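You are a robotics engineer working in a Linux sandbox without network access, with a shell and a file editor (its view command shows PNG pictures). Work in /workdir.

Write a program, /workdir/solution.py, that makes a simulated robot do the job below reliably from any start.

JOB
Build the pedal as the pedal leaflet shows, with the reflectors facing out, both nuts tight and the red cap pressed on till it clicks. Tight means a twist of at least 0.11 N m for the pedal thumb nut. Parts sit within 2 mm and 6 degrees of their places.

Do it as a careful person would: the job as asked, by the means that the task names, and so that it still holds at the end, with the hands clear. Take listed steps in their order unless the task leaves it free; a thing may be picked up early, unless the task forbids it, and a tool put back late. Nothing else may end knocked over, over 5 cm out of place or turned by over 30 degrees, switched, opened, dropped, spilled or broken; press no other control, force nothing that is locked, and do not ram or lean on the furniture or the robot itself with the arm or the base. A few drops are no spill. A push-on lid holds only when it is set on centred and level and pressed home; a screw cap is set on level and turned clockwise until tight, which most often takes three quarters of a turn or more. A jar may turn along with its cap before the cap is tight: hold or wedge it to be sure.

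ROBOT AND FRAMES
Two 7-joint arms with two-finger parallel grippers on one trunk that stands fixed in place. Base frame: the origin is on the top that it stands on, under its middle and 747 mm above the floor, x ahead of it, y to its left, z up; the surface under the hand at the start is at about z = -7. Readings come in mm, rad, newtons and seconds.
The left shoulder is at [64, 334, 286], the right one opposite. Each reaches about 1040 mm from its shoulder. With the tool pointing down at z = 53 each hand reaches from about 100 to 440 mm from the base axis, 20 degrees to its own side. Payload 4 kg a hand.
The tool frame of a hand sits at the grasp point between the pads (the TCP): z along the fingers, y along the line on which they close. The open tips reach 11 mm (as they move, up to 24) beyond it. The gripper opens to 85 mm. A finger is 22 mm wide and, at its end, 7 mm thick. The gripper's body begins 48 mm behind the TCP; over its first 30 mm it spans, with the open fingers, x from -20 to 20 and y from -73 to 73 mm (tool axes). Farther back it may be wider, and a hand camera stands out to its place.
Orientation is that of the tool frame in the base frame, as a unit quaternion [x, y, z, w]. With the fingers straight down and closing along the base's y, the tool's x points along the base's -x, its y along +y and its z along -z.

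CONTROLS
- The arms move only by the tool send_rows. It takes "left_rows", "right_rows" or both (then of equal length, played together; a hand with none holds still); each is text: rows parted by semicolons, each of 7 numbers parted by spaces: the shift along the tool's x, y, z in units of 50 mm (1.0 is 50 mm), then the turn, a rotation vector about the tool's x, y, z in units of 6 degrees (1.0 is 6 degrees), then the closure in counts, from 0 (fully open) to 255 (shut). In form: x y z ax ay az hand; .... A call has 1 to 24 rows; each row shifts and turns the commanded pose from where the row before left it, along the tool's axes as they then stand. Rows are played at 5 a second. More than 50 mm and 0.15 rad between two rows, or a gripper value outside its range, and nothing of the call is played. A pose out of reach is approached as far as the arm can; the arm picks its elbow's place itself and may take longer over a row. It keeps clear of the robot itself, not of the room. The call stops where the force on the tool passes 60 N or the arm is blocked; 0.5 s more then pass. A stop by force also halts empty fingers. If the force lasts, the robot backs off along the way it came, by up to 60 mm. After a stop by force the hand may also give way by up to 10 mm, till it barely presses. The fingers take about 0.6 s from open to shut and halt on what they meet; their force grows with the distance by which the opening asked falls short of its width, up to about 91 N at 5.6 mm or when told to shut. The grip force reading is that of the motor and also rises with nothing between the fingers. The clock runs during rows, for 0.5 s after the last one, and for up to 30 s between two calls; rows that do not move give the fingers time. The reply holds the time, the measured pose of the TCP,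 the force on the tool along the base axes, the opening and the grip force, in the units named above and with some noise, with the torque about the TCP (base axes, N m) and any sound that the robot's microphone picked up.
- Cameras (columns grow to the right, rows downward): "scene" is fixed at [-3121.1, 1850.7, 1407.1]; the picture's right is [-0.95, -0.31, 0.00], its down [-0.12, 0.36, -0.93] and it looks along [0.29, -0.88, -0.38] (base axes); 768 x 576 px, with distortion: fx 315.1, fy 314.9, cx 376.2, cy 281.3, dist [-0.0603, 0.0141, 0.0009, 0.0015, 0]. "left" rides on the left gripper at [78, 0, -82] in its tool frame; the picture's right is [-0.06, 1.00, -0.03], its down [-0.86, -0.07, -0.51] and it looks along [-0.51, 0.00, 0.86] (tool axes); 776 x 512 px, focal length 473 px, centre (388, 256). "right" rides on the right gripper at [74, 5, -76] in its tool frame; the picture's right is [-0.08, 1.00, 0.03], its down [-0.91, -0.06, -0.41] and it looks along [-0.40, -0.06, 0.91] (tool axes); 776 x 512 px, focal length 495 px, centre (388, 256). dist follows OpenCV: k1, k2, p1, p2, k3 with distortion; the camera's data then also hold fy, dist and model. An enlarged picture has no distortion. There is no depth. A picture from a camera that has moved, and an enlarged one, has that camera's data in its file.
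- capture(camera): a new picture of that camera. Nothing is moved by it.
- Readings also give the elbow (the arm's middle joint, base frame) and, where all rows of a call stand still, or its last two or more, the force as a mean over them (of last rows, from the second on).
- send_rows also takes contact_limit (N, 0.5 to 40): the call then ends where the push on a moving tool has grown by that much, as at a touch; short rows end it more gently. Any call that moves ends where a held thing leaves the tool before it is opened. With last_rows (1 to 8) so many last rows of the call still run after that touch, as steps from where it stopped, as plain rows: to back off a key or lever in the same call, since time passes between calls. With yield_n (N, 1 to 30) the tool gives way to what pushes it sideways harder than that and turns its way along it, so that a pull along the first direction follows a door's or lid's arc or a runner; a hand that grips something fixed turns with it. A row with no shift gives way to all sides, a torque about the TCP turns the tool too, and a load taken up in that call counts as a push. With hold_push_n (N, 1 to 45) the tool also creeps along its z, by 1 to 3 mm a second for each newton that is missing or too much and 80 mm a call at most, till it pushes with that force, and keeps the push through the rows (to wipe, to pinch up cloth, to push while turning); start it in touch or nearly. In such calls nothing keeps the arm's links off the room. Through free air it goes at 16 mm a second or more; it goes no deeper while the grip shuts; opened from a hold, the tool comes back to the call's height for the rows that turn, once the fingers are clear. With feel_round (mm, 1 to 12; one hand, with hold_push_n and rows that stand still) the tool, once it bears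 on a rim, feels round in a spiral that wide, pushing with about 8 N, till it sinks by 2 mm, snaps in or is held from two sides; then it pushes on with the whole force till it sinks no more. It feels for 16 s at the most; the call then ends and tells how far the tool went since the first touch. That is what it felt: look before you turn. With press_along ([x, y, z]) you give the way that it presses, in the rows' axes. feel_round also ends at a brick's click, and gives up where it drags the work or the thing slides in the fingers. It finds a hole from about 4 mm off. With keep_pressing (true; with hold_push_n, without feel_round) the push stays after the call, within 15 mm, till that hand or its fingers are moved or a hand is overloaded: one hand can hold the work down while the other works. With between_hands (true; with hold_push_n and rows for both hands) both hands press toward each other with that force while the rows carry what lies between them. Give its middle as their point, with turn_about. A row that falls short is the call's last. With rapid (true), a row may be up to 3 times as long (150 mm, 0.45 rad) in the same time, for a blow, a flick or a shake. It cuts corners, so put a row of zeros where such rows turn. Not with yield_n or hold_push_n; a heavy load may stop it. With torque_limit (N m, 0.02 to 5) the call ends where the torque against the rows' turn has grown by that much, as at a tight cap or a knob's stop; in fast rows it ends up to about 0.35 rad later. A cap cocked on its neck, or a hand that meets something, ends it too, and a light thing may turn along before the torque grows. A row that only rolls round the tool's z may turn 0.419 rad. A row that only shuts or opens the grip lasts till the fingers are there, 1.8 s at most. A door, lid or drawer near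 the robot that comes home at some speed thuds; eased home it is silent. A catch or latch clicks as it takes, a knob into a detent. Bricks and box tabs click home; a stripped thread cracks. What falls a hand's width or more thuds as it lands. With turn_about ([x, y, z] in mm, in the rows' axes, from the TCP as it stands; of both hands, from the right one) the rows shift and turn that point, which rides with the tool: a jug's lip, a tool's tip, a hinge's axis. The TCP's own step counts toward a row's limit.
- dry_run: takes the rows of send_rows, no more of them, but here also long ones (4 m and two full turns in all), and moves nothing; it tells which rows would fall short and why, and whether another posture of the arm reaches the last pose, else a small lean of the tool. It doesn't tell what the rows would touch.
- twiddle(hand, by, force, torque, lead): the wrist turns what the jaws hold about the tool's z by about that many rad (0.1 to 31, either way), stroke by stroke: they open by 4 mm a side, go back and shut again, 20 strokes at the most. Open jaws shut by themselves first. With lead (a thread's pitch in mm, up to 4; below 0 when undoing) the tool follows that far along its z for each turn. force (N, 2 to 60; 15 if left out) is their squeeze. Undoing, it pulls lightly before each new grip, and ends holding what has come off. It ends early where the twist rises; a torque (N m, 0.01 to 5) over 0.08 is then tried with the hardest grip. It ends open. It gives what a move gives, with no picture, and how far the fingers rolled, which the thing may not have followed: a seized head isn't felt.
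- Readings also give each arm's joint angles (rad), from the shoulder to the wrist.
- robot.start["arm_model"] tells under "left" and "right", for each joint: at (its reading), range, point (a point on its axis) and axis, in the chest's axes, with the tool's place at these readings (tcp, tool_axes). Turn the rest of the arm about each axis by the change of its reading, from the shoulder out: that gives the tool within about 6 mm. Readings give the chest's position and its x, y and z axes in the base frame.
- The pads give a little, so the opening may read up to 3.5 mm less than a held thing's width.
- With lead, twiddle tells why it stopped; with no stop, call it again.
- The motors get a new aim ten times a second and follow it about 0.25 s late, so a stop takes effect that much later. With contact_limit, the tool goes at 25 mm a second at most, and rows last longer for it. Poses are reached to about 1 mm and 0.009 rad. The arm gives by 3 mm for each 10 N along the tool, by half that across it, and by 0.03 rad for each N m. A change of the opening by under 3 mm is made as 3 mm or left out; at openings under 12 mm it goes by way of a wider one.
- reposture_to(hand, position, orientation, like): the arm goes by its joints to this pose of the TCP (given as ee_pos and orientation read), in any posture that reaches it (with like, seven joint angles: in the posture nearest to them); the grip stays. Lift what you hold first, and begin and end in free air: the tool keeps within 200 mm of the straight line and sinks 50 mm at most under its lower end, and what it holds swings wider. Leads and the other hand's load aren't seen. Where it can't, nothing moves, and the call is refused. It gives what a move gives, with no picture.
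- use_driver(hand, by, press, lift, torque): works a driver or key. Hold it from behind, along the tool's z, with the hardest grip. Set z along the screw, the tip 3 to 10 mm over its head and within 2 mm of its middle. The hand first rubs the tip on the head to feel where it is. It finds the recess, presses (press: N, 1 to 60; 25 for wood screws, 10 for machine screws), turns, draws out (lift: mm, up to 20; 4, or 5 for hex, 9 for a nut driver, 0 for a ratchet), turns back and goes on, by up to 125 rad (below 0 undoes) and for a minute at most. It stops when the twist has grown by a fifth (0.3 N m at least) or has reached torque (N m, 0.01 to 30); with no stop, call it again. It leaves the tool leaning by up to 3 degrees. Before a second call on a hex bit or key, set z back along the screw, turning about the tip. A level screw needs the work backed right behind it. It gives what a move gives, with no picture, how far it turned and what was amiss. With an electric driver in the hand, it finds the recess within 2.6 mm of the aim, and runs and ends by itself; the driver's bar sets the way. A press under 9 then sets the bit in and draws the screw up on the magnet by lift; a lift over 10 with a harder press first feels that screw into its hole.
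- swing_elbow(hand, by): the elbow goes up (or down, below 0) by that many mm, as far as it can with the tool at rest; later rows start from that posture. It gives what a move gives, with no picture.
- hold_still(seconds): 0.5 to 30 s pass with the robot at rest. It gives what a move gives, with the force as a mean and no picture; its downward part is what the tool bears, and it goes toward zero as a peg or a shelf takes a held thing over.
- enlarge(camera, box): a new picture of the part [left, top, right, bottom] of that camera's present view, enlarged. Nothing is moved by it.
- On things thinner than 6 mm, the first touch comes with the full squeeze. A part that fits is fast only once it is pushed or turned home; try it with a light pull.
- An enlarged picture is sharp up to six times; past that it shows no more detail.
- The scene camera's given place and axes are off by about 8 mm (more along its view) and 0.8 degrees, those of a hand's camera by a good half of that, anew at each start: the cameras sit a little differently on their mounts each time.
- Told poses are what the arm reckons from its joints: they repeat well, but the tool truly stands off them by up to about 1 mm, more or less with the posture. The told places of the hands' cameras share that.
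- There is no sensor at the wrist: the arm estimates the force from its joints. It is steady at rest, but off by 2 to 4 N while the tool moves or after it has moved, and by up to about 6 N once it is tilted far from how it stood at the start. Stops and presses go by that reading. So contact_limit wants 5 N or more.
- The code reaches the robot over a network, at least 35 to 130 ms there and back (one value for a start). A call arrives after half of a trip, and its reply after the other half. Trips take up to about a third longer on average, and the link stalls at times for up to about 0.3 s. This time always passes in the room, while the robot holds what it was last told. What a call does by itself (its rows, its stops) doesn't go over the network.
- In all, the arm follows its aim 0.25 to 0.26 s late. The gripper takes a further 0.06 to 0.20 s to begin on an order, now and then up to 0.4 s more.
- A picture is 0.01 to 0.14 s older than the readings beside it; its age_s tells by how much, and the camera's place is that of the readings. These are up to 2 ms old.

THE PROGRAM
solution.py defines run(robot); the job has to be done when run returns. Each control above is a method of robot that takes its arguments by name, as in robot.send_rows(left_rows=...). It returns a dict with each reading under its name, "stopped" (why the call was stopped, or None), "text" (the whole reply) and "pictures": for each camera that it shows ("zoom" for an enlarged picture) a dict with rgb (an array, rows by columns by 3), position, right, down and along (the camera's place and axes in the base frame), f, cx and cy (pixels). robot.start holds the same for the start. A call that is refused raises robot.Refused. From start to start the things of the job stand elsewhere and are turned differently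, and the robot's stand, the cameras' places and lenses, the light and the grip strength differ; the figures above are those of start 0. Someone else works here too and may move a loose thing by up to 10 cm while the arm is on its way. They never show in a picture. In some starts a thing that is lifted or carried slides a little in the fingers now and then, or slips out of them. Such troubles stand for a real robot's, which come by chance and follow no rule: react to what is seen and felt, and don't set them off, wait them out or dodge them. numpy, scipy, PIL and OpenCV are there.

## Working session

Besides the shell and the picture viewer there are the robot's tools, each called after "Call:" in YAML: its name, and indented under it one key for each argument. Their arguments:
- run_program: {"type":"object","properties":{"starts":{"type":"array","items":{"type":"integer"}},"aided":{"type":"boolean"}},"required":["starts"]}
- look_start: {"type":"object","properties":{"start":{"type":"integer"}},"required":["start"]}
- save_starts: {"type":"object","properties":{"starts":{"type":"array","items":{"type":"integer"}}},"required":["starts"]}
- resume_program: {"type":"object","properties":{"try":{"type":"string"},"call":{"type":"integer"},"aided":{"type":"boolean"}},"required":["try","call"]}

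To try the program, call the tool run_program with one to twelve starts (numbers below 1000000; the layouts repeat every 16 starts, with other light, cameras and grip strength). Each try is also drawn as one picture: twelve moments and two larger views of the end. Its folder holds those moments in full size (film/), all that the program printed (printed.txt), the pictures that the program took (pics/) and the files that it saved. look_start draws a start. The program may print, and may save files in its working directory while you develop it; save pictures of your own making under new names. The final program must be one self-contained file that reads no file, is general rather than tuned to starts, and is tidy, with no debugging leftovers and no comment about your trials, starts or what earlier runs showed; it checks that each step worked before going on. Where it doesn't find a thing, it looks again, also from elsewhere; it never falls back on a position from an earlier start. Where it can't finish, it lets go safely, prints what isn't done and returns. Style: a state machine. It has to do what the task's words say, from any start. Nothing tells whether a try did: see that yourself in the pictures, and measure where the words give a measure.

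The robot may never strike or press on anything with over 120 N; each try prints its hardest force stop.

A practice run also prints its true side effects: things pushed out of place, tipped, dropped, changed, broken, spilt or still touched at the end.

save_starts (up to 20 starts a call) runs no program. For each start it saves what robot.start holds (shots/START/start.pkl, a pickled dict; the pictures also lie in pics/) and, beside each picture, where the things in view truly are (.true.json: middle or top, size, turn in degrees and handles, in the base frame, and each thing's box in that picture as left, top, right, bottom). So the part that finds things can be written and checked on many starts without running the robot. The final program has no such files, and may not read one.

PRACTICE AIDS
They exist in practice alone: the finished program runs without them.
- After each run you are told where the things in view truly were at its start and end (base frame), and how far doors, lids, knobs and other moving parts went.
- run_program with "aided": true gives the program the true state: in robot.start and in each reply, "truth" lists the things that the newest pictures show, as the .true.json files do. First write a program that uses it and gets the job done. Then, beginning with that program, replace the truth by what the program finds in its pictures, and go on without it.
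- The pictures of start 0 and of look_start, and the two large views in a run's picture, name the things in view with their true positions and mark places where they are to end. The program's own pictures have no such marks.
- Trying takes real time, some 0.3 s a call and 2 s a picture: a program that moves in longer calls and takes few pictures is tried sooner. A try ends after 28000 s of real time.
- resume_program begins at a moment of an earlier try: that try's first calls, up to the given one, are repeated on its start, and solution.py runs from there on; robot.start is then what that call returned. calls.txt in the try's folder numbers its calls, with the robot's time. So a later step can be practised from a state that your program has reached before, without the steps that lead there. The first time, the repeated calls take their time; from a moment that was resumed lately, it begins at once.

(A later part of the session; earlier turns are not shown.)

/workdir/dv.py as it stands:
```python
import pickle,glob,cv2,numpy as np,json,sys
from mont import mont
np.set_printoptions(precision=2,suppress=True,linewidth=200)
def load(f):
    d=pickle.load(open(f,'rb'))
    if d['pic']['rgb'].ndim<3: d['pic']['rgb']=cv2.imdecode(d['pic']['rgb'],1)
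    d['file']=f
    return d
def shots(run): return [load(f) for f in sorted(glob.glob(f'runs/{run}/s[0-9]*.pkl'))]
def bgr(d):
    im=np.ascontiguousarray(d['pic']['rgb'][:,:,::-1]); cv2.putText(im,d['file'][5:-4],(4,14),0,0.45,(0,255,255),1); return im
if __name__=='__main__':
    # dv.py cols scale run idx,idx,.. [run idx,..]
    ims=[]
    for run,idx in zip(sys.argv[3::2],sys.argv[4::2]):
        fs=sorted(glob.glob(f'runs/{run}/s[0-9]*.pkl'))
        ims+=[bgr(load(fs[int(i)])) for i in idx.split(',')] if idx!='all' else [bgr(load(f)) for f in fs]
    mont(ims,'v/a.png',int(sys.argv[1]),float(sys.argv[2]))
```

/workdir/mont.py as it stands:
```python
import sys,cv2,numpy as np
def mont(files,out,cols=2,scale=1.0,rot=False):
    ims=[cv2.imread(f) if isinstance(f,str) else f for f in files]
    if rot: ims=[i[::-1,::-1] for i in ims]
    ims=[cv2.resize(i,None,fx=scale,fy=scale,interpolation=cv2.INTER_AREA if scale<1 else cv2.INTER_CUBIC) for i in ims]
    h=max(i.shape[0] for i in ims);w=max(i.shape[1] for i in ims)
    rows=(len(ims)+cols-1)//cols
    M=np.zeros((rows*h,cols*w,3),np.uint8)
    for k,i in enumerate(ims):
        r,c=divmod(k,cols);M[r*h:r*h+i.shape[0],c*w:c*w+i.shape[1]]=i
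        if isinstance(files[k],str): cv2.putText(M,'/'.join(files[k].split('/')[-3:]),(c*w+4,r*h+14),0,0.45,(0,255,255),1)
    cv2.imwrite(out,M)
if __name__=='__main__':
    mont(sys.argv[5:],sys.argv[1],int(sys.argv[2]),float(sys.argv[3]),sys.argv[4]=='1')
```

```bash
cd /workdir && ls runs/002_start0 runs/010_start3 runs/012_start3 | head -120; cut -c1-330 runs/010_start3/log.txt | head -80
```

```text
runs/002_start0:
calls.txt
film
film.png
pics
printed.txt
s000_right.pkl
s001_right.pkl
s002_right.pkl
s003_right.pkl
s004_right.pkl
s005_left.pkl
s006_left.pkl
s007_left.pkl
solution.py

runs/010_start3:
calls.txt
film
film.png
log.txt
moves.txt
pics
printed.txt
s000_left.pkl
s001_left.pkl
s002_left.pkl
s003_left.pkl
s004_left.pkl
s005_left.pkl
s006_left.pkl
s007_left.pkl
s008_left.pkl
s009_left.pkl
s010_left.pkl
s011_left.pkl
s012_left.pkl
s013_left.pkl
s014_left.pkl
s015_left.pkl
s016_left.pkl
s017_left.pkl
s018_left.pkl
s019_left.pkl
s020_left.pkl
s021_left.pkl
s022_left.pkl
s023_left.pkl
s024_left.pkl
s025_left.pkl
s026_left.pkl
s027_left.pkl
s028_left.pkl
s029_left.pkl
s030_left.pkl
s031_left.pkl
s032_left.pkl
s033_left.pkl
s034_left.pkl
s035_left.pkl
s036_left.pkl
s037_left.pkl
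s038_left.pkl
s039_left.pkl
s040_left.pkl
s041_left.pkl
s042_left.pkl
s043_left.pkl
s044_left.pkl
s045_left.pkl
s046_left.pkl
s047_left.pkl
s048_left.pkl
solution.py

runs/012_start3:
calls.txt
film
film.png
log.txt
moves.txt
pics
printed.txt
s000_left.pkl
s001_left.pkl
s002_left.pkl
s003_left.pkl
s004_left.pkl
s005_left.pkl
s006_left.pkl
s007_left.pkl
s008_left.pkl
s009_left.pkl
s010_left.pkl
s011_left.pkl
s012_left.pkl
s013_left.pkl
solution.py
[ 0.68  0.23 -0.43  1.65  0.1   1.28  0.34] [1.03 0.2  0.   1.66 0.   1.28 0.44] [ 0.66 -0.18  1.83  1.74  0.17  1.36 -0.17] [-1.3   0.08  0.    1.71  0.    1.35 -0.01]
cal [-4.63  0.25  2.36 -0.04 -0.37 -0.09 -0.25 -0.17  0.02] 0.8906496512272342
jig [213.4  -18.6   49.94] yaw-84.2 tilt[0. 0.] 0.7183367493665548
bearing found [ 209.78 -179.69   18.12] yaw-84.0 tilt[-0.  0.] 0.8088943232492026
grip p[ 209.7 -179.6   42.7] F[-0.5 -0.5 -1.5] Tz0.22 gap18.8 sq36 
inhand [-0.76  0.07  0.23  0.03  0.47 -0.  ] 0.8016819101246839
 hover err [-0.18 -0.31 -0.35] p[213.4 -19.7 151.6] F[-1.1  1.4 -1.2] Tz0.08 gap18.8 sq36 
 entry [ 0.1  -0.09 68.86] p[213.5 -19.5 143.6] F[-2.  -0.3 -1.1] Tz0.09 gap18.8 sq36 
 down [-0.1  -0.07  9.06] p[213.5 -19.3  83.8] F[-1.8 -0.7 -0.1] Tz0.04 gap18.8 sq36 
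 open p[213.5 -19.2  83.7] F[-1.8 -0.5 -0.1] Tz0.05 gap26.4 sq0 
   truth [([214.0, -18.0, 53.0], 87.0, 0)]
barrel found [ 207.18 -317.57    8.64] yaw-30.0 tilt[-0.  0.] 0.5523229693030574
grip p[ 207.  -317.    78.5] F[-0.6 -1.2 -0.4] Tz0.02 gap23.6 sq30 
inhand [-0.87 -0.3  -0.43 -0.44 -0.14  0.  ] 0.6118575311328048
 hover err [-0.71 -0.14  0.12] p[212.9 -19.3 196.7] F[-1.4  0.6 -1.8] Tz0.00 gap23.6 sq30 
 entry [-0.08 -0.21 69.03] p[213.4 -19.1 188.4] F[-1.9  1.  -0.7] Tz0.18 gap23.6 sq30 
 down [1.58 0.54 5.83] p[213.9 -20.3 125.2] F[-0.8  2.6 18.8] Tz0.12 gap23.6 sq30 
 open p[213.9 -20.2 125.4] F[-0.3 -0.2 -0.4] Tz0.05 gap31.9 sq0 
   truth [([214.0, -20.0, 88.0], -48.0, 0)]
bearing found [ 216.92 -248.96   17.99] yaw-84.0 tilt[-0.  0.] 0.7831611749466775
grip p[ 217.6 -248.7   42.5] F[-1.4 -1.8 -0.9] Tz-0.02 gap18.4 sq28 
inhand [-0.86 -0.7   0.14 -0.02  0.59  0.  ] 0.8024469606092942
 hover err [ 0.65 -0.4   0.32] p[214.2 -19.9 152.1] F[-1.  -0.4 -0.5] Tz0.05 gap18.4 sq28 
 entry [-0.29  0.08 70.43] p[213.6 -19.2 145. ] F[-1.   1.2  1.7] Tz0.05 gap18.4 sq28 
 down [ 0.1  -0.37 69.53] p[213.2 -19.7 144.1] F[-1.4  3.4 11.8] Tz0.03 gap18.4 sq28 
 open p[213.2 -19.6 143.6] F[-0.7  0.1 -0.8] Tz-0.02 gap26.4 sq0 
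   truth [([213.0, -18.0, 116.0], -69.0, 8)]
block found [ 294.39 -152.7     8.66] yaw-177.3 tilt[0. 0.] 0.6840767259676058
grip p[ 295.1 -153.    79.2] F[ 0.2  1.4 -0.3] Tz0.07 gap18.8 sq33 
inhand [-0.52  0.41 -0.1   0.4  -0.51  0.03] 0.5730515357379695
 hover err [-0.43 -0.14 -0.48] p[210.3   8.2 199.8] F[ 0.1 -1.  -1.3] Tz0.06 gap18.8 sq33 
 entry [-27.04  -0.31  77.62] p[210.5   7.5 198. ] F[-0.4  1.4 -1.2] Tz0.04 gap18.8 sq33 ["stopped in row 7 (left hand): the force on the tool changed by as much as was asked; the commanded pose now lies on the row's line, as far along as th"]
 hover err [ 0.07  0.26 -0.48] p[210.8   8.6 199.8] F[-1.   0.6 -2.5] Tz0.09 gap18.8 sq33 
 entry [-28.25  -0.39  76.82] p[210.5   8.7 197.2] F[-0.9  1.1 -1.7] Tz0.14 gap18.8 sq33 ["stopped in row 7 (left hand): the force on the tool changed by as much as was asked; the commanded pose now lies on the row's line, as far along as th"]
 hover err [-0.03  0.06  0.72] p[210.7   8.4 201. ] F[-1.1 -0.3 -0.3] Tz0.16 gap18.8 sq33 
 entry [-28.35  -0.38  76.82] p[210.5   8.8 197.2] F[-0.7  0.5 -0.3] Tz-0.12 gap18.8 sq33 ["stopped in row 9 (left hand): the force on the tool changed by as much as was asked; the commanded pose now lies on the row's line, as far along as th"]
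 hover err [ 0.28 -0.64  0.12] p[211.    7.9 200.4] F[-0.6  0.4 -0.1] Tz-0.03 gap18.8 sq33 
 entry [-27.31  -0.08  77.42] p[210.9   7.8 197.8] F[-1.   0.8  0.8] Tz0.10 gap18.8 sq33 ["stopped in row 8 (left hand): the force on the tool changed by as much as was asked; the commanded pose now lies on the row's line, as far along as th"]
 open p[210.8   7.7 203.7] F[ 0.6 -0.6 -1. ] Tz-0.07 gap26.4 sq0 
   truth [([218.0, 182.0, 41.0], -139.0, 0), ([210.0, 12.0, 82.0], 96.0, 0)]
reflector found [252.88 173.19   8.44] yaw96.8 tilt[-0. -0.] 0.7175369467825774
grip p[253.2 172.4  80.7] F[-1.2 -0.9 -2.4] Tz-0.01 gap12.0 sq34 
inhand [-0.77  0.11 -0.16 -0.23 -0.48  0.15] 0.6960253014976034
 hover err [0.26 0.25 0.19] p[210.3  19.3 187.9] F[-0.5 -0.2 -0.6] Tz0.14 gap12.0 sq33 
 entry [-38.6    0.51  61.76] p[210.6  18.6 183.8] F[-0.4 -1.   3.4] Tz0.08 gap12.0 sq33 ["stopped in row 9 (left hand): the force on the tool changed by as much as was asked; the commanded pose now lies on the row's line, as far along as th"]
 hover err [-0.96  0.45  0.09] p[209.1  19.5 187.8] F[ 0.4  1.1 -0.7] Tz0.09 gap12.0 sq33 
 entry [-39.37  -1.14  61.26] p[208.9  19.  183.3] F[0.1 0.9 1.8] Tz0.00 gap12.0 sq34 ["stopped in row 9 (left hand): the force on the tool changed by as much as was asked; the commanded pose now lies on the row's line, as far along as th"]
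 hover err [0.24 0.49 0.79] p[209.8  19.  188.5] F[-0.9  0.2 -0.1] Tz0.02 gap12.0 sq34 
 entry [-38.75   0.32  61.16] p[209.9  18.4 183.2] F[-1.5  1.4 12.2] Tz0.01 gap12.0 sq34 
 down [-38.84   0.44  18.95] p[209.9  18.8 141. ] F[-1.7  0.  -1.1] Tz0.05 gap12.0 sq34 
 open p[209.8  18.8 140.9] F[-1.7  0.1 -1.3] Tz0.04 gap19.6 sq0 
   truth [([253.0, 282.0, 40.0], 86.0, 0), ([210.0, 21.0, 81.0], 97.0, 0)]
plate found [ 352.27 -230.57   20.78] yaw-68.4 tilt[ 0. -0.] 0.6035729313950154
grip p[ 352.9 -231.    45.3] F[-1.4  2.2  2.8] Tz-0.05 gap24.0 sq37 
inhand [-0.93 -0.52 -0.07 -0.01  0.28 -0.08] 0.7516362167802254
 hover err [-0.33 -0.15  0.22] p[213.1 -20.4 154.5] F[-1.2  1.1 -0.3] Tz-0.01 gap24.0 sq37 
 entry [-0.37  0.17 72.22] p[213.6 -19.9 146.6] F[-1.5  1.9  0. ] Tz0.12 gap24.0 sq37 
 down [-0.73  0.24 68.42] p[213.6 -19.5 142.8] F[-1.4  3.1  2.8] Tz0.09 gap24.0 sq38 
 open p[213.7 -20.3 140.9] F[-1.1  0.9 -1.3] Tz0.07 gap32.9 sq0 
   truth [([214.0, -18.0, 120.0], 96.0, 0)]
nut found [ 307.84 -234.66    8.2 ] yaw-84.0 tilt[-0. -0.] 0.43274803689048197
grip p[ 307.5 -234.6   36.5] F[ 0.4  0.2 -1.1] Tz0.17 gap18.8 sq42 
inhand [-1.2   0.2  -0.82 -0.02  0.34 -0.  ] 0.37496974134922856
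 hover err [ 0.41  0.01 -0.11] p[216.7 -47.6 157.2] F[-0.8  0.5 -1. ] Tz0.10 gap18.8 sq42 
 entry [27.57  0.24 71.89] p[216.5 -47.3 149.3] F[-0.5  0.2 -1.5] Tz0.10 gap18.8 sq42 
 down [27.75  0.02 70.99] p[216.3 -47.5 148.4] F[-0.5  0.  -0.5] Tz0.14 gap18.8 sq42 ["stopped in row 5 (left hand): the force on the tool changed by as much as was asked; the commanded pose now lies on the row's line, as far along as th"]
```

```bash
cd /workdir && cut -c1-400 runs/012_start3/log.txt | head -40; cut -c1-420 runs/012_start3/moves.txt | head -40; cat exp1.py | head -80
```

```text
   truth [([216.0, -46.0, 128.0], 97.0, 0), ([213.0, -18.0, 69.0], -84.0, 0)]
BY 31 0.2
[215.7, -45.8, 146.5] [0.0, 0.0, -0.7] [-0.13, -0.02, 0.1] 28.3 267.8 None | ['fingers rolled: 16.057', 'strokes: 6'] [0.412, 0.852, -1.311, 1.855, 0.901, 1.196, 2.936]
   truth [([216.0, -46.0, 126.0], -104.0, 0), ([214.0, -18.0, 69.0], -84.0, 0)]
BY 31 0.2
[214.3, -52.1, 145.9] [-0.2, -0.4, -0.4] [0.13, 0.0, -0.04] 48.4 340.0 None | ['fingers rolled: 13.858', 'strokes: 6'] [0.426, 0.857, -1.299, 1.836, 0.89, 1.194, 2.955]
   truth [([216.0, -46.0, 125.0], -174.0, 0), ([213.0, -18.0, 69.0], -84.0, 0)]
BY -1 0.11
[219.4, -51.2, 145.8] [-0.9, 0.8, -1.0] [-0.26, 0.06, 0.06] 26.4 346.2 None | ['fingers rolled: -0.995', 'strokes: 1'] [0.489, 0.703, -1.066, 1.841, 0.709, 1.035, 2.133]
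   truth [([216.0, -46.0, 125.0], -116.0, 0), ([213.0, -18.0, 69.0], -84.0, 0)]
BY 2 0.2
[216.0, -45.9, 145.5] [-0.3, -0.6, -1.1] [-0.02, 0.05, -0.1] 27.1 360.5 None | ['fingers rolled: 2.007', 'strokes: 2'] [0.417, 0.838, -1.286, 1.852, 0.878, 1.178, 2.908]
   truth [([216.0, -46.0, 124.0], 129.0, 0), ([213.0, -18.0, 69.0], -84.0, 0)]
BY -1 0.15
[216.0, -45.7, 145.6] [-0.4, -0.9, -1.3] [-0.01, -0.06, -0.06] 28.3 367.0 None | ['fingers rolled: -0.995', 'strokes: 1'] [0.492, 0.684, -1.052, 1.859, 0.691, 1.021, 2.084]
   truth [([216.0, -46.0, 125.0], -174.0, 0), ([213.0, -18.0, 69.0], -84.0, 0)]
BY 2 0.2
[216.0, -45.7, 145.4] [-0.4, 1.1, -0.7] [-0.23, 0.0, -0.04] 28.1 381.3 None | ['fingers rolled: 2.007', 'strokes: 2'] [0.419, 0.829, -1.274, 1.852, 0.869, 1.168, 2.862]
   truth [([216.0, -46.0, 124.0], 72.0, 0), ([213.0, -18.0, 69.0], -84.0, 0)]
BY -1 0.25
[215.9, -45.6, 145.5] [-1.0, -0.5, -0.7] [-0.07, -0.06, -0.03] 28.1 387.8 None | ['fingers rolled: -0.995', 'strokes: 1'] [0.499, 0.677, -1.038, 1.859, 0.681, 1.014, 2.042]
   truth [([216.0, -46.0, 124.0], 129.0, 0), ([213.0, -18.0, 69.0], -84.0, 0)]
BY 3 0.3
[215.1, -46.9, 145.1] [-0.8, 0.0, -1.2] [-0.1, -0.07, 0.02] 28.3 404.8 None | ['fingers rolled: 3.002', 'strokes: 2'] [0.428, 0.815, -1.253, 1.854, 0.857, 1.15, 2.78]
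   truth [([216.0, -46.0, 124.0], -43.0, 0), ([213.0, -18.0, 69.0], -84.0, 0)]
BY 3 0.45
[215.7, -46.2, 145.0] [-1.0, -1.6, 0.7] [-0.1, -0.01, -0.04] 28.1 429.6 None | ['fingers rolled: 3.002', 'strokes: 3'] [0.548, 0.646, -0.962, 1.852, 0.634, 0.997, 1.805]
   truth [([216.0, -46.0, 124.0], 145.0, 0), ([213.0, -18.0, 69.0], -84.0, 0)]
BY 3 0.6
[215.9, -45.7, 144.8] [-0.4, 0.6, -1.3] [-0.1, 0.07, 0.04] 28.3 441.5 the twist at the wrist rose to the torque asked for | ['fingers rolled: 0.035', 'strokes: 2', 'stopped: the twist at the wrist rose to the torque asked for'] [0.52, 0.665, -1.007, 1.859, 0.668, 1.007, 1.937]
   truth [([216.0, -46.0, 124.0], 146.0, 0), ([213.0, -18.0, 69.0], -84.0, 0)]
BY 3 0.8
[216.0, -46.0, 144.7] [-1.3, -0.4, -0.3] [-0.32, 0.04, 0.0] 28.3 455.5 the twist at the wrist rose to the torque asked for | ['fingers rolled: 0.681', 'strokes: 2', 'stopped: the twist at the wrist rose to the torque asked for'] [0.553, 0.623, -0.927, 1.864, 0.602, 0.962, 1.681]
   truth [([216.0, -46.0, 124.0], 146.0, 0), ([213.0, -18.0, 69.0], -84.0, 0)]
BY 3 1.1
[216.0, -46.4, 144.3] [-1.0, -0.2, -1.1] [-0.12, 0.01, 0.11] 26.4 475.1 None | ['fingers rolled: 3.002', 'strokes: 3'] [0.456, 0.749, -1.152, 1.855, 0.778, 1.08, 2.403]
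   truth [([216.0, -46.0, 124.0], 143.0, 0), ([213.0, -18.0, 69.0], -84.0, 0)]
BY 3 1.5
[215.6, -46.0, 144.7] [-0.4, 0.9, -0.9] [-0.16, 0.05, 0.05] 27.1 502.2 None | ['fingers rolled: 3.002', 'strokes: 3'] [0.48, 0.716, -1.101, 1.857, 0.742, 1.054, 2.246]
   truth [([216.0, -46.0, 124.0], 143.0, 0), ([214.0, -18.0, 69.0], -85.0, 0)]
1 capture pic 0
2 t268 twiddle l 1  {'by': 31, 'force': 20, 'torque': 0.2, 'lead': np.float64(0.8)} [215.7, -45.8, 146.5] F [0.0, 0.0, -0.7] g 28.3 0.0 q [ 0.41  0.85 -1.31  1.85  0.9   1.2   2.94] ['fingers rolled: 16.057', 'strokes: 6']
3 capture pic 1
4 t340 twiddle l 1  {'by': 31, 'force': 20, 'torque': 0.2, 'lead': np.float64(0.8)} [214.3, -52.1, 145.9] F [-0.2, -0.4, -0.4] g 48.4 0.0 q [ 0.43  0.86 -1.3   1.84  0.89  1.19  2.96] ['fingers rolled: 13.858', 'strokes: 6']
5 capture pic 2
6 t346 twiddle l 1  {'by': -1, 'force': 20, 'torque': 0.11, 'lead': np.float64(-0.8)} [219.4, -51.2, 145.8] F [-0.9, 0.8, -1.0] g 26.4 0.0 q [ 0.49  0.7  -1.07  1.84  0.71  1.03  2.13] ['fingers rolled: -0.995', 'strokes: 1']
7 capture pic 3
8 t360 twiddle l 1  {'by': 2, 'force': 20, 'torque': 0.2, 'lead': np.float64(0.8)} [216.0, -45.9, 145.5] F [-0.3, -0.6, -1.1] g 27.1 0.1 q [ 0.42  0.84 -1.29  1.85  0.88  1.18  2.91] ['fingers rolled: 2.007', 'strokes: 2']
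9 capture pic 4
10 t367 twiddle l 1  {'by': -1, 'force': 20, 'torque': 0.15, 'lead': np.float64(-0.8)} [216.0, -45.7, 145.6] F [-0.4, -0.9, -1.3] g 28.3 0.2 q [ 0.49  0.68 -1.05  1.86  0.69  1.02  2.08] ['fingers rolled: -0.995', 'strokes: 1']
11 capture pic 5
12 t381 twiddle l 1  {'by': 2, 'force': 20, 'torque': 0.2, 'lead': np.float64(0.8)} [216.0, -45.7, 145.4] F [-0.4, 1.1, -0.7] g 28.1 0.1 q [ 0.42  0.83 -1.27  1.85  0.87  1.17  2.86] ['fingers rolled: 2.007', 'strokes: 2']
13 capture pic 6
14 t388 twiddle l 1  {'by': -1, 'force': 20, 'torque': 0.25, 'lead': np.float64(-0.8)} [215.9, -45.6, 145.5] F [-1.0, -0.5, -0.7] g 28.1 0.1 q [ 0.5   0.68 -1.04  1.86  0.68  1.01  2.04] ['fingers rolled: -0.995', 'strokes: 1']
15 capture pic 7
16 t405 twiddle l 1  {'by': 3, 'force': 20, 'torque': 0.3, 'lead': np.float64(0.8)} [215.1, -46.9, 145.1] F [-0.8, 0.0, -1.2] g 28.3 0.0 q [ 0.43  0.81 -1.25  1.85  0.86  1.15  2.78] ['fingers rolled: 3.002', 'strokes: 2']
17 capture pic 8
18 t430 twiddle l 1  {'by': 3, 'force': 20, 'torque': 0.45, 'lead': np.float64(0.8)} [215.7, -46.2, 145.0] F [-1.0, -1.6, 0.7] g 28.1 0.1 q [ 0.55  0.65 -0.96  1.85  0.63  1.    1.8 ] ['fingers rolled: 3.002', 'strokes: 3']
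19 capture pic 9
20 t442 twiddle l 1  {'by': 3, 'force': 20, 'torque': 0.6, 'lead': np.float64(0.8)} [215.9, -45.7, 144.8] F [-0.4, 0.6, -1.3] g 28.3 0.1 q [ 0.52  0.67 -1.01  1.86  0.67  1.01  1.94] ['fingers rolled: 0.035', 'strokes: 2', 'stopped: the twist at the wrist rose to the torque asked for']
21 capture pic 10
22 t456 twiddle l 1  {'by': 3, 'force': 20, 'torque': 0.8, 'lead': np.float64(0.8)} [216.0, -46.0, 144.7] F [-1.3, -0.4, -0.3] g 28.3 0.0 q [ 0.55  0.62 -0.93  1.86  0.6   0.96  1.68] ['fingers rolled: 0.681', 'strokes: 2', 'stopped: the twist at the wrist rose to the torque asked for']
23 capture pic 11
24 t475 twiddle l 1  {'by': 3, 'force': 20, 'torque': 1.1, 'lead': np.float64(0.8)} [216.0, -46.4, 144.3] F [-1.0, -0.2, -1.1] g 26.4 0.1 q [ 0.46  0.75 -1.15  1.85  0.78  1.08  2.4 ] ['fingers rolled: 3.002', 'strokes: 3']
25 capture pic 12
26 t502 twiddle l 1  {'by': 3, 'force': 20, 'torque': 1.5, 'lead': np.float64(0.8)} [215.6, -46.0, 144.7] F [-0.4, 0.9, -0.9] g 27.1 0.0 q [ 0.48  0.72 -1.1   1.86  0.74  1.05  2.25] ['fingers rolled: 3.002', 'strokes: 3']
27 capture pic 13
def run(robot):
    robot=Spy(robot); L,Rr=Hand(robot,'left'),Hand(robot,'right'); h=L
    T=lambda p,psi,pit=0: frame(p,tool_rotation(psi,pit))
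    Rr.go(T([150,-660,330],-75)); h.go(T([260,0,300],-84))
    log(h.joints,h.posture(h.pose)[0],Rr.joints,Rr.posture(Rr.pose)[0])
    vs=[]
    for g in (85,50,20): h.open_to(g); vs.append(h.capture())
    x,q=fit_camera_to_fingers(vs); h.correction=correction_of(x); log('cal',x,q)
    s=0.995; J=frame([213,-18,50],spin([0,0,-84.2]))
    def tr(name): log('   truth',[(t['centre'],t['yaw'],t['tilt']) for t in robot.truth if name in t['name']])
    def find(kind,P,psi):
        h.go(T([*P[:2,3],200],psi)); sh=SHAPES[kind]; top=sh.points[:,2].max()
        v=[h.zoom(carry(P,sh.points))]; h.go(T(P[:3,3]+[0,0,top+45],psi)); v.append(h.zoom(carry(P,sh.points)))
        P,q=fit_pose(v,sh,P,[2,2,1,0,0,3 if kind in('block','reflector','plate') else 0],3,scale=s); log(kind,'found',ps(P),q); return P
    def pick(kind,P,rel,tipz,width,psi=None):
        h.open_to(width+16); psi0=bearing_of(P[:3,0])+rel
        P=find(kind,P,psi0); G=P@T([0,0,tipz+tip_reach(width)],rel)
        h.go(G,step=10); h.open_to(width-4); O=inv(h.pose)@P; log('grip',short(h))
        h.go(raised(G,15),step=5); h.go(raised(G,215-G[2,3])); return O
    def inhand(kind,O):
        sh=SHAPES[kind]; v=h.zoom(carry(h.pose@O,sh.points)); piv=carry(inv(O),[0,0,20])
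        S=[Sight(v,sh,lambda x:inv(h.mount)@nudged(O,x,piv)@grow(s),[v.fingers()])]
        x,q=fit(S,np.zeros(6),[.7,1,.7,.7,1.5,1.5 if kind in('block','reflector','plate') else .001],2); log('inhand',x,q); return nudged(O,x,piv)
    def rejig():
        nonlocal J
        v=h.zoom(carry(J,JIG.points)); J,q=fit_pose([v],JIG,J,[.7,.7,.2,0,0,.3],1.5,scale=s); log('jig',ps(J),q)
    def insert(kind,O,seat,entry,depth,lim=8):
        seat=seat.copy(); seat[:3,3]*=s
        G=lambda z: J@raised(seat,z*s-seat[2,3])@inv(O)
        g=G(entry); h.go(raised(g,max(215-g[2,3],15))); O=inhand(kind,O)
        h.go(G(entry+8),step=10)
        for k in range(4):
            h.go(G(entry+2),step=3); log(' hover err',(h.pose@O)[:3,3]-(G(entry+2)@O)[:3,3],short(h)); h.zoom(carry(J,JIG.points[JIG.points[:,2]>55]))
            st=h.play(h.route([G(entry-6)],1.0),contact_limit=lim); log(' entry',(inv(J)@h.pose@O)[:3,3],short(h))
            if not st: break
            h.zoom(carry(J,JIG.points[JIG.points[:,2]>55])); h.go(G(entry+5),step=3)
        else: return O
        st=h.play(h.route([G(depth)],3.0)+[G(depth)],contact_limit=15); log(' down',(inv(J)@h.pose@O)[:3,3],short(h)); return O
    def release(name,by=8):
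        h.open_to(h.gap+by); log(' open',short(h)); h.go(raised(h.aim,215-h.aim[2,3]),step=15); h.zoom(carry(J,JIG.points)); tr(name)
    F=lambda x,y,z,a: frame([x,y,z],spin([0,0,a]))
    h.go(T([213,-18,190],-84)); rejig()
    O=pick('bearing',F(210,-178,17,-84),0,0.3,19); insert('bearing',O,F(0,0,0,0),SPINDLE_TOP,10); release('bearing')
    O=pick('barrel',F(207,-317,9,-30),0,46,25); insert('barrel',O,F(0,0,0,0),SPINDLE_TOP,-3); release('barrel')
    O=pick('bearing',F(217,-248,17,-84),0,0.3,19); insert('bearing',O,F(0,0,0,0),SPINDLE_TOP,64.5); release('bearing')
    O=pick('block',F(294,-152,9,-177),180,46,20); insert('block',O,F(-28,0,0,180),ROD_TOP,-3); release('block')
    O=pick('block',F(219.6,183.4,9,-139),0,46,20) if 0 else None
    O=pick('reflector',F(253,174,9,97),180,48,12); insert('reflector',O,F(-28-SLOT_X,0,0,180),BODY_TOP,18); release('reflector')
    O=pick('plate',F(352,-229,21,112-180),0,-2,24); insert('plate',O,F(0,0,0,0),ROD_TOP,67); release('plate')
    O=pick('nut',F(308,-234,9,-84),0,3.5,18.6); insert('nut',O,F(28,0,0,0),ROD_TOP,60,15)
```

```bash
cd /workdir && python3 - <<'E'
from dv import *
for f in sorted(glob.glob('runs/002_start0/s*.pkl')):
    d=load(f); print(f,d['pic']['rgb'].shape,d.get('box'))
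E
python3 dv.py 2 0.9 002_start0 0,1,2,3; cat runs/010_start3/printed.txt | cut -c1-600 | head -60
```

```text
runs/002_start0/s000_right.pkl (512, 776, 3) None
runs/002_start0/s001_right.pkl (512, 776, 3) None
runs/002_start0/s002_right.pkl (512, 776, 3) None
runs/002_start0/s003_right.pkl (512, 776, 3) None
runs/002_start0/s004_right.pkl (512, 776, 3) None
runs/002_start0/s005_left.pkl (512, 776, 3) None
runs/002_start0/s006_left.pkl (512, 776, 3) None
runs/002_start0/s007_left.pkl (512, 776, 3) None
```

View /workdir/v/a.png

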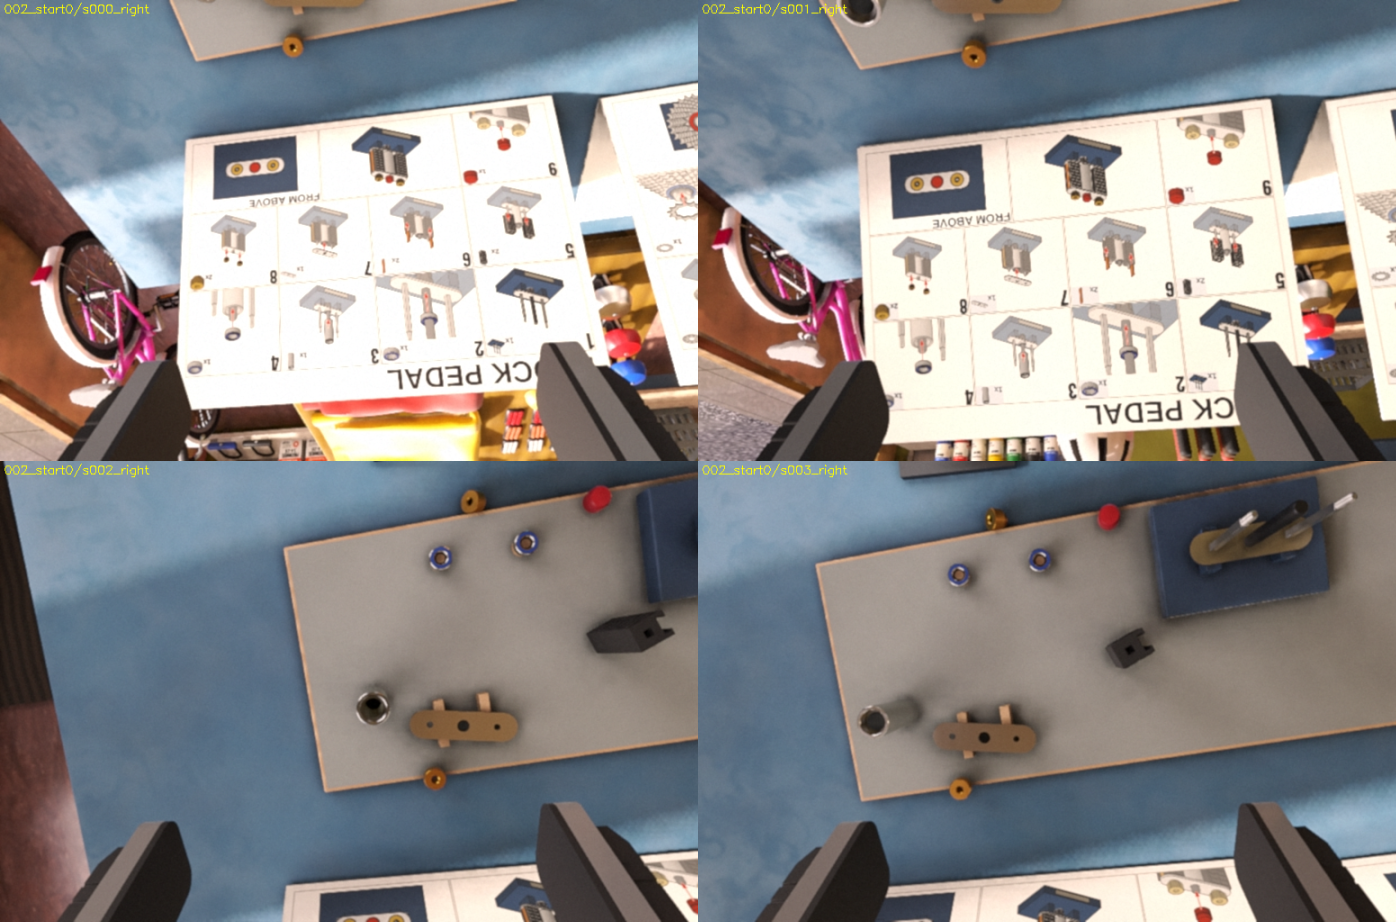

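```bash
cd /workdir && tail -32 runs/005_start10/solution.py; python3 - <<'E'
import pickle,numpy as np
for i in range(16):
    d=pickle.load(open(f'shots/{i}/start.pkl','rb')); print(i,d['left_ee_pos'],d['left_orientation'],d['right_ee_pos'],np.round(d['left_joint angles'],1),np.round(d['right_joint angles'],1))
print(d.keys())
E
```

```text
        r=s.send(h,s.rows(h,p,R,step)+[[0]*6+[s.grip[h]]],**k)
        q,Q=s.pose(h)
        log('move',h,p.round(1),'err',(q-p).round(2),np.degrees(Rot.from_matrix(R.T@Q).as_rotvec()).round(2),'F',r[h+'_wrist_force'],'q',r[h+'_joint angles'],'t',r['time_s'])
        return r
    def jaws(s,h,c):
        s.grip[h]=c; r=s.send(h,[[0]*6+[c]]); log('jaws',c,r[h+'_finger_gap'],r[h+'_gripper_force']); return r
    def snap(s,h,tag='',box=None):
        r=s.r.capture(camera=h) if box is None else s.r.enlarge(camera=h,box=[int(v) for v in box])
        pic=dict(r['pictures'][h if box is None else 'zoom'])
        d={k:v for k,v in s.last.items() if k not in('pictures','arm_model')}
        d['truth']=r.get('truth')
        for t in r.get('truth') or []:
            s.truth[(t['name'],tuple(np.round(np.array(t['centre'])/8)))]=t
        pic['rgb']=cv2.imencode('.png',pic['rgb'])[1]
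        d['pic']=pic; d['hand']=h; d['box']=box
        pickle.dump(d,open('s%03d_%s%s.pkl'%(s.n,h,tag),'wb')); s.n+=1
        return r
def run(robot):
    b=B(robot)
    for h,sg in (('left',1),('right',-1)):
        p,R=b.pose(h)
        if p[2]<320: b.move(h,[p[0],p[1],330])
    for h,sg in (('left',1),('right',-1)):
        b.move(h,[280,sg*470,340],down(0,22))
    for h,sg in (('left',1),('right',-1)):
        b.snap(h)
        for y in (280,90):
            b.move(h,[280,sg*y,340],down(0,22)); b.snap(h)
        for y in (20,210,400):
            b.move(h,[260,sg*y,310],down(0,5)); b.snap(h)
        b.move(h,[300,sg*480,340],down(-sg*90,-35))
    json.dump(list(b.truth.values()),open('truth.json','w'))
0 [453.8, -74.2, 360.4] [0.0, 1.0, 0.0, 0.0] [359.3, -534.8, 355.2] [ 0.8  0.6  0.   0.8 -0.   1.7  2.3] [-0.2  0.1  0.4  1.6 -0.1  1.4 -2.5]
1 [459.2, -20.8, 362.9] [0.001, 1.0, 0.0, 0.0] [434.5, -622.1, 263.4] [ 0.7  0.5 -0.   0.9  0.   1.7  2.4] [-0.5  0.4  0.3  1.5 -0.1  1.3 -2.4]
2 [433.2, 154.6, 270.4] [0.0, 1.0, 0.0, 0.0] [423.0, -180.8, 271.2] [-0.1  0.4 -0.7  1.6  0.2  1.2  2.5] [-0.2  0.3 -0.8  1.7  0.3  1.2  2.5]
3 [441.8, 125.6, 336.2] [0.001, 1.0, 0.0, 0.001] [360.9, -285.0, 335.4] [ 0.1  0.3 -0.6  1.4  0.2  1.4  2.5] [ 2.  -0.6  1.2  1.8  0.5  1.6  2.3]
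4 [372.0, -57.6, 271.6] [0.001, 1.0, 0.0, 0.0] [442.6, -634.1, 264.3] [ 0.9  0.5  0.   1.3 -0.   1.3  2.3] [-0.5  0.5  0.2  1.4 -0.1  1.3 -2.4]
5 [367.3, 81.2, 346.0] [0.0, 1.0, 0.0, 0.0] [416.9, -195.7, 267.4] [ 0.6  0.2 -0.1  1.5  0.   1.4  2.4] [-0.4  0.4 -1.   1.7  0.3  1.2  2.5]
6 [457.8, 47.4, 361.2] [0.0, 1.0, -0.001, 0.001] [487.1, -485.5, 309.7] [ 0.3  0.5 -0.6  1.1  0.2  1.6  2.3] [ 0.2  0.4  0.8  1.4 -0.3  1.4 -2.5]
7 [476.3, 503.4, 347.5] [0.001, 1.0, 0.0, 0.001] [375.3, 31.0, 305.9] [ 0.2  0.4  0.9  1.3 -0.3  1.5 -2.5] [ 0.9  0.4  0.   1.3 -0.   1.4  2.3]
8 [373.9, -40.1, 336.1] [0.0, 1.0, 0.0, 0.0] [411.6, -602.7, 286.7] [ 0.9  0.4  0.1  1.2 -0.   1.5  2.3] [-0.5  0.3  0.3  1.5 -0.1  1.3 -2.4]
9 [459.9, 10.5, 360.4] [-0.001, 1.0, -0.001, 0.001] [359.5, -286.7, 359.9] [ 0.5  0.5 -0.3  1.   0.2  1.6  2.4] [ 2.  -0.5  1.2  1.7  0.5  1.6  2.3]
10 [364.1, 94.2, 341.1] [0.0, 1.0, 0.0, 0.0] [498.1, -217.4, 283.9] [ 0.3  0.2 -0.4  1.5  0.1  1.4  2.4] [-0.4  0.6 -1.1  1.5  0.5  1.4  2.4]
11 [403.5, 220.5, 317.0] [-0.001, 1.0, 0.001, -0.001] [443.0, -123.8, 265.3] [-0.6  0.4 -1.3  1.7  0.4  1.4  2.4] [ 0.1  0.4 -0.6  1.6  0.2  1.2  2.4]
12 [458.7, -36.2, 364.1] [0.0, 1.0, -0.001, 0.001] [359.8, -513.9, 358.3] [ 0.7  0.6  0.   0.9 -0.   1.7  2.4] [-0.1  0.1  0.5  1.6 -0.   1.5 -2.5]
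13 [540.3, -56.5, 296.6] [-0.002, 1.0, 0.001, 0.0] [478.2, -442.7, 349.7] [ 0.7  0.8  0.   0.7 -0.   1.7  2.5] [ 0.5  0.4  1.2  1.4 -0.4  1.6 -2.5]
14 [427.7, 168.8, 277.4] [0.0, 1.0, 0.001, 0.0] [438.4, -140.3, 298.3] [-0.1  0.3 -0.7  1.6  0.2  1.2  2.5] [-0.   0.4 -0.7  1.5  0.2  1.3  2.5]
15 [455.0, -69.6, 364.9] [-0.002, 1.0, -0.001, -0.001] [440.7, -523.5, 345.4] [ 0.6  0.7 -0.6  0.8  0.4  1.8  2.2] [ 0.1  0.3  0.7  1.4 -0.2  1.5 -2.5]
dict_keys(['stopped', 'text', 'time_s', 'left_ee_pos', 'left_orientation', 'left_wrist_force', 'left_ft_torque', 'left_finger_gap', 'left_gripper_force', 'left_joint angles', 'left_elbow', 'right_ee_pos', 'right_orientation', 'right_wrist_force', 'right_ft_torque', 'right_finger_gap', 'right_gripper_force', 'right_joint angles', 'right_elbow', 'chest position', 'chest axes', 'pictures', 'arm_model'])
```

```bash
cd /workdir && time python3 t2.py; python3 - <<'E'
import pickle
CAL=pickle.load(open('CAL.pkl','rb'))
for r,(C,J,s,T) in CAL.items():
    print(r,'s%.3f'%s,'J',J[:3,3].round(),[(t['name'][-6:],[int(v) for v in t['centre']],t['tilt']) for t in T if t['tilt']>3 and 'leaflet' not in t['name']])
print([t['name'] for t in T])
E
```

```text
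[array([ 59.9, 329.9, 285.9]), array([  59.9, -330.1,  285.9])]
1 1.5s ring:L-75/0 c0 rrel:R94/54 c58 ring:L-74/0 c0 lock:R81/0 c0 lock:R2/0 c1 ctor:R87/0 c0 ctor:R94/0 c1 late:L-81/0 c7  nut:L-89/0 c2  nut:L-59/0 c0  cap:L0/-10 c11
2 1.4s ring:L-74/0 c0 rrel:L-75/0 c0 ring:L-59/0 c0 lock:R-10/-10 c4 lock:L-100/-30 c13 ctor:L88/0 c7 ctor:R82/0 c3 late:L-94/0 c4  nut:L-59/0 c0  nut:L-59/0 c3  cap:L-74/0 c7
3 1.5s ring:L-30/0 c1 rrel:L-75/0 c4 ring:L-74/0 c0 lock:L-177/0 c3 lock:R-139/0 c12 ctor:R99/0 c1 ctor:R84/0 c1 late:L-68/0 c2  nut:L-14/0 c1  nut:R0/0 c12  cap:L-74/0 c4
4 1.2s ring:L-74/0 c0 rrel:R-15/0 c2 ring:L-29/0 c1 lock:L-70/0 c8 lock:R-175/0 c2 ctor:R79/0 c0 ctor:R81/0 c0 late:L-92/10 c5  nut:L-74/0 c0  nut:R-32/54 c61  cap:R-14/-10 c4
5 1.4s ring:L-74/0 c0 rrel:L-74/0 c1 ring:L-75/0 c0 lock:R-154/0 c6 lock:R57/0 c0 ctor:R81/0 c0 ctor:R79/0 c0 late:L-89/0 c4  nut:R134/-10 c16  nut:L-14/0 c3  cap:L14/-10 c4
6 1.5s ring:L-75/0 c0 rrel:L-60/0 c12 ring:L-74/0 c0 lock:R133/0 c1 lock:L15/0 c1 ctor:R73/0 c0 ctor:L-94/0 c3 late:L-103/10 c4  nut:L179/0 c8  nut:L-179/0 c4  cap:R-90/0 c13
7 1.5s ring:R75/0 c3 rrel:R60/0 c2 ring:R74/0 c0 lock:L40/-20 c7 lock:L44/-10 c11 ctor:L64/0 c5 ctor:L92/-10 c3 late:R95/0 c9  nut:R15/-20 c19  nut:R60/0 c4  cap:R59/0 c1
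8 1.4s ring:L-75/0 c0 rrel:L0/0 c21 ring:L-135/0 c1 lock:L77/0 c4 lock:L-41/0 c0 ctor:R82/0 c0 ctor:R82/0 c0 late:L-107/0 c9  nut:L-75/10 c7  nut:L-74/0 c0  cap:L-74/0 c0
9 1.4s ring:L-75/0 c0 rrel:L-75/0 c2 ring:L0/0 c1 lock:R69/0 c0 lock:L-28/0 c0 ctor:R101/0 c1 ctor:R77/0 c0 late:L-86/0 c4  nut:L-74/0 c0  nut:R14/0 c6  cap:R0/0 c6
10 1.3s ring:L-74/0 c0 rrel:R0/-10 c3 ring:L-74/0 c0 lock:R-69/0 c8 lock:R117/0 c1 ctor:R88/0 c8 ctor:R87/0 c0 late:L-85/0 c1  nut:L-60/0 c1  nut:R29/0 c0  cap:L-59/0 c0
11 1.4s ring:L-74/0 c0 rrel:L-59/0 c0 ring:L-74/0 c0 lock:R66/0 c0 lock:R9/-10 c16 ctor:L77/-10 c6 ctor:R108/0 c1 late:L-89/-10 c5  nut:L0/0 c2  nut:R149/0 c14  cap:L0/0 c1
12 1.3s ring:L0/0 c3 rrel:L-90/10 c11 ring:L-74/0 c0 lock:R11/-10 c8 STAGE(59/-10) lock:R91/0 c0 ctor:R76/0 c0 ctor:R91/0 c0 late:L-89/0 c3  nut:R0/-10 c4  nut:L-164/-20 c17  cap:L-74/0 c0
13 1.4s ring:L-75/0 c0 rrel:L-75/10 c9 ring:L-75/0 c0 lock:R1/0 c1 lock:L-154/0 c6 STAGE(-59/0) ctor:R78/0 c0 ctor:R92/0 c0 late:L-103/0 c8  nut:L-89/0 c0  nut:L-44/0 c2  cap:R-89/0 c11
14 1.4s ring:L-75/0 c0 rrel:L15/-20 c6 ring:L-74/0 c0 lock:L95/0 c4 lock:L88/0 c3 ctor:L85/0 c5 ctor:R86/0 c0 late:L-106/-10 c7  nut:L-60/0 c0  nut:L-75/0 c2  cap:L-59/0 c0
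15 1.3s ring:L-120/0 c10 rrel:R-30/-10 c3 ring:L-15/0 c11 lock:L65/0 c18 lock:L-88/0 c1 ctor:L-72/0 c0 ctor:L-95/0 c1 late:R-64/-10 c10  nut:R0/-10 c19  nut:L179/0 c2  cap:R-30/-10 c3
16 1.4s ring:L-74/0 c0 rrel:R-15/0 c3 ring:L-75/0 c6 lock:R141/0 c1 lock:L-64/0 c0 ctor:R93/0 c1 ctor:R103/0 c1 late:R84/0 c8  nut:R0/0 c4  nut:L1/-10 c4 STAGE(-59/-10)  cap:L-75/0 c0
17 1.3s ring:L-75/0 c0 rrel:R95/54 c57 ring:L-74/0 c0 lock:R-178/0 c2 lock:R82/0 c0 ctor:R86/0 c0 ctor:R94/0 c1 late:L-81/0 c4  nut:L-59/0 c0  nut:L-89/0 c2  cap:L0/0 c15
32 1.3s ring:L-74/0 c0 rrel:R-14/0 c4 ring:L-74/0 c5 lock:R141/0 c1 lock:L-64/0 c0 ctor:R104/0 c1 ctor:R94/0 c1 late:R84/0 c8  nut:R0/0 c4  nut:L0/-10 c14  cap:L-75/0 c0
33 1.3s ring:L-75/0 c0 rrel:R93/54 c57 ring:L-74/0 c0 lock:R80/0 c0 lock:R1/0 c1 ctor:R86/0 c0 ctor:R91/0 c0 late:L-81/0 c5  nut:L-90/0 c2  nut:L-59/0 c0  cap:L0/-10 c11
003_start1 s0.932 J [216. -66.  46.] [('barrel', [201, -446, 8], 90)]
004_start2 s0.926 J [243.  84.  40.] []
004_start3 s0.996 J [213. -18.  50.] []
004_start4 s0.972 J [208. -66.  44.] [('mb nut', [142, -168, 1], 90)]
004_start5 s0.936 J [220.  11.  42.] []
004_start6 s0.973 J [255.   0.  45.] []
004_start7 s0.942 J [236. 205.  48.] []
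004_start8 s0.930 J [209. -62.  43.] []
005_start9 s0.954 J [201. -61.  45.] []
005_start10 s0.997 J [225.  17.  43.] []
005_start11 s0.946 J [215.  65.  41.] []
005_start12 s0.968 J [188. -59.  48.] []
005_start13 s0.968 J [212. -31.  45.] []
005_start14 s0.933 J [237.  69.  43.] []
005_start15 s0.951 J [ 211. -220.   50.] []
003_start16 s0.989 J [ 206. -106.   45.] [('mb nut', [151, -291, 2], 90)]
003_start17 s0.934 J [217. -66.  46.] [('barrel', [215, -448, 8], 90)]
005_start32 s0.991 J [ 206. -106.   45.] [('mb nut', [158, -295, 2], 43)]
005_start33 s0.932 J [216. -66.  47.] [('barrel', [195, -445, 8], 90)]
['rubber tread block', 'pedal reflector', 'pedal leaflet', 'rubber tread block', 'pedal reflector', 'cassette leaflet', 'pedal bearing', 'pedal end plate', 'pedal thumb nut', 'pedal spindle in its jig', 'pedal board', 'pedal bearing', 'pedal thumb nut', 'pedal barrel', 'dust cap']
real	0m31.725s
user	0m31.851s
sys	0m0.335s
```

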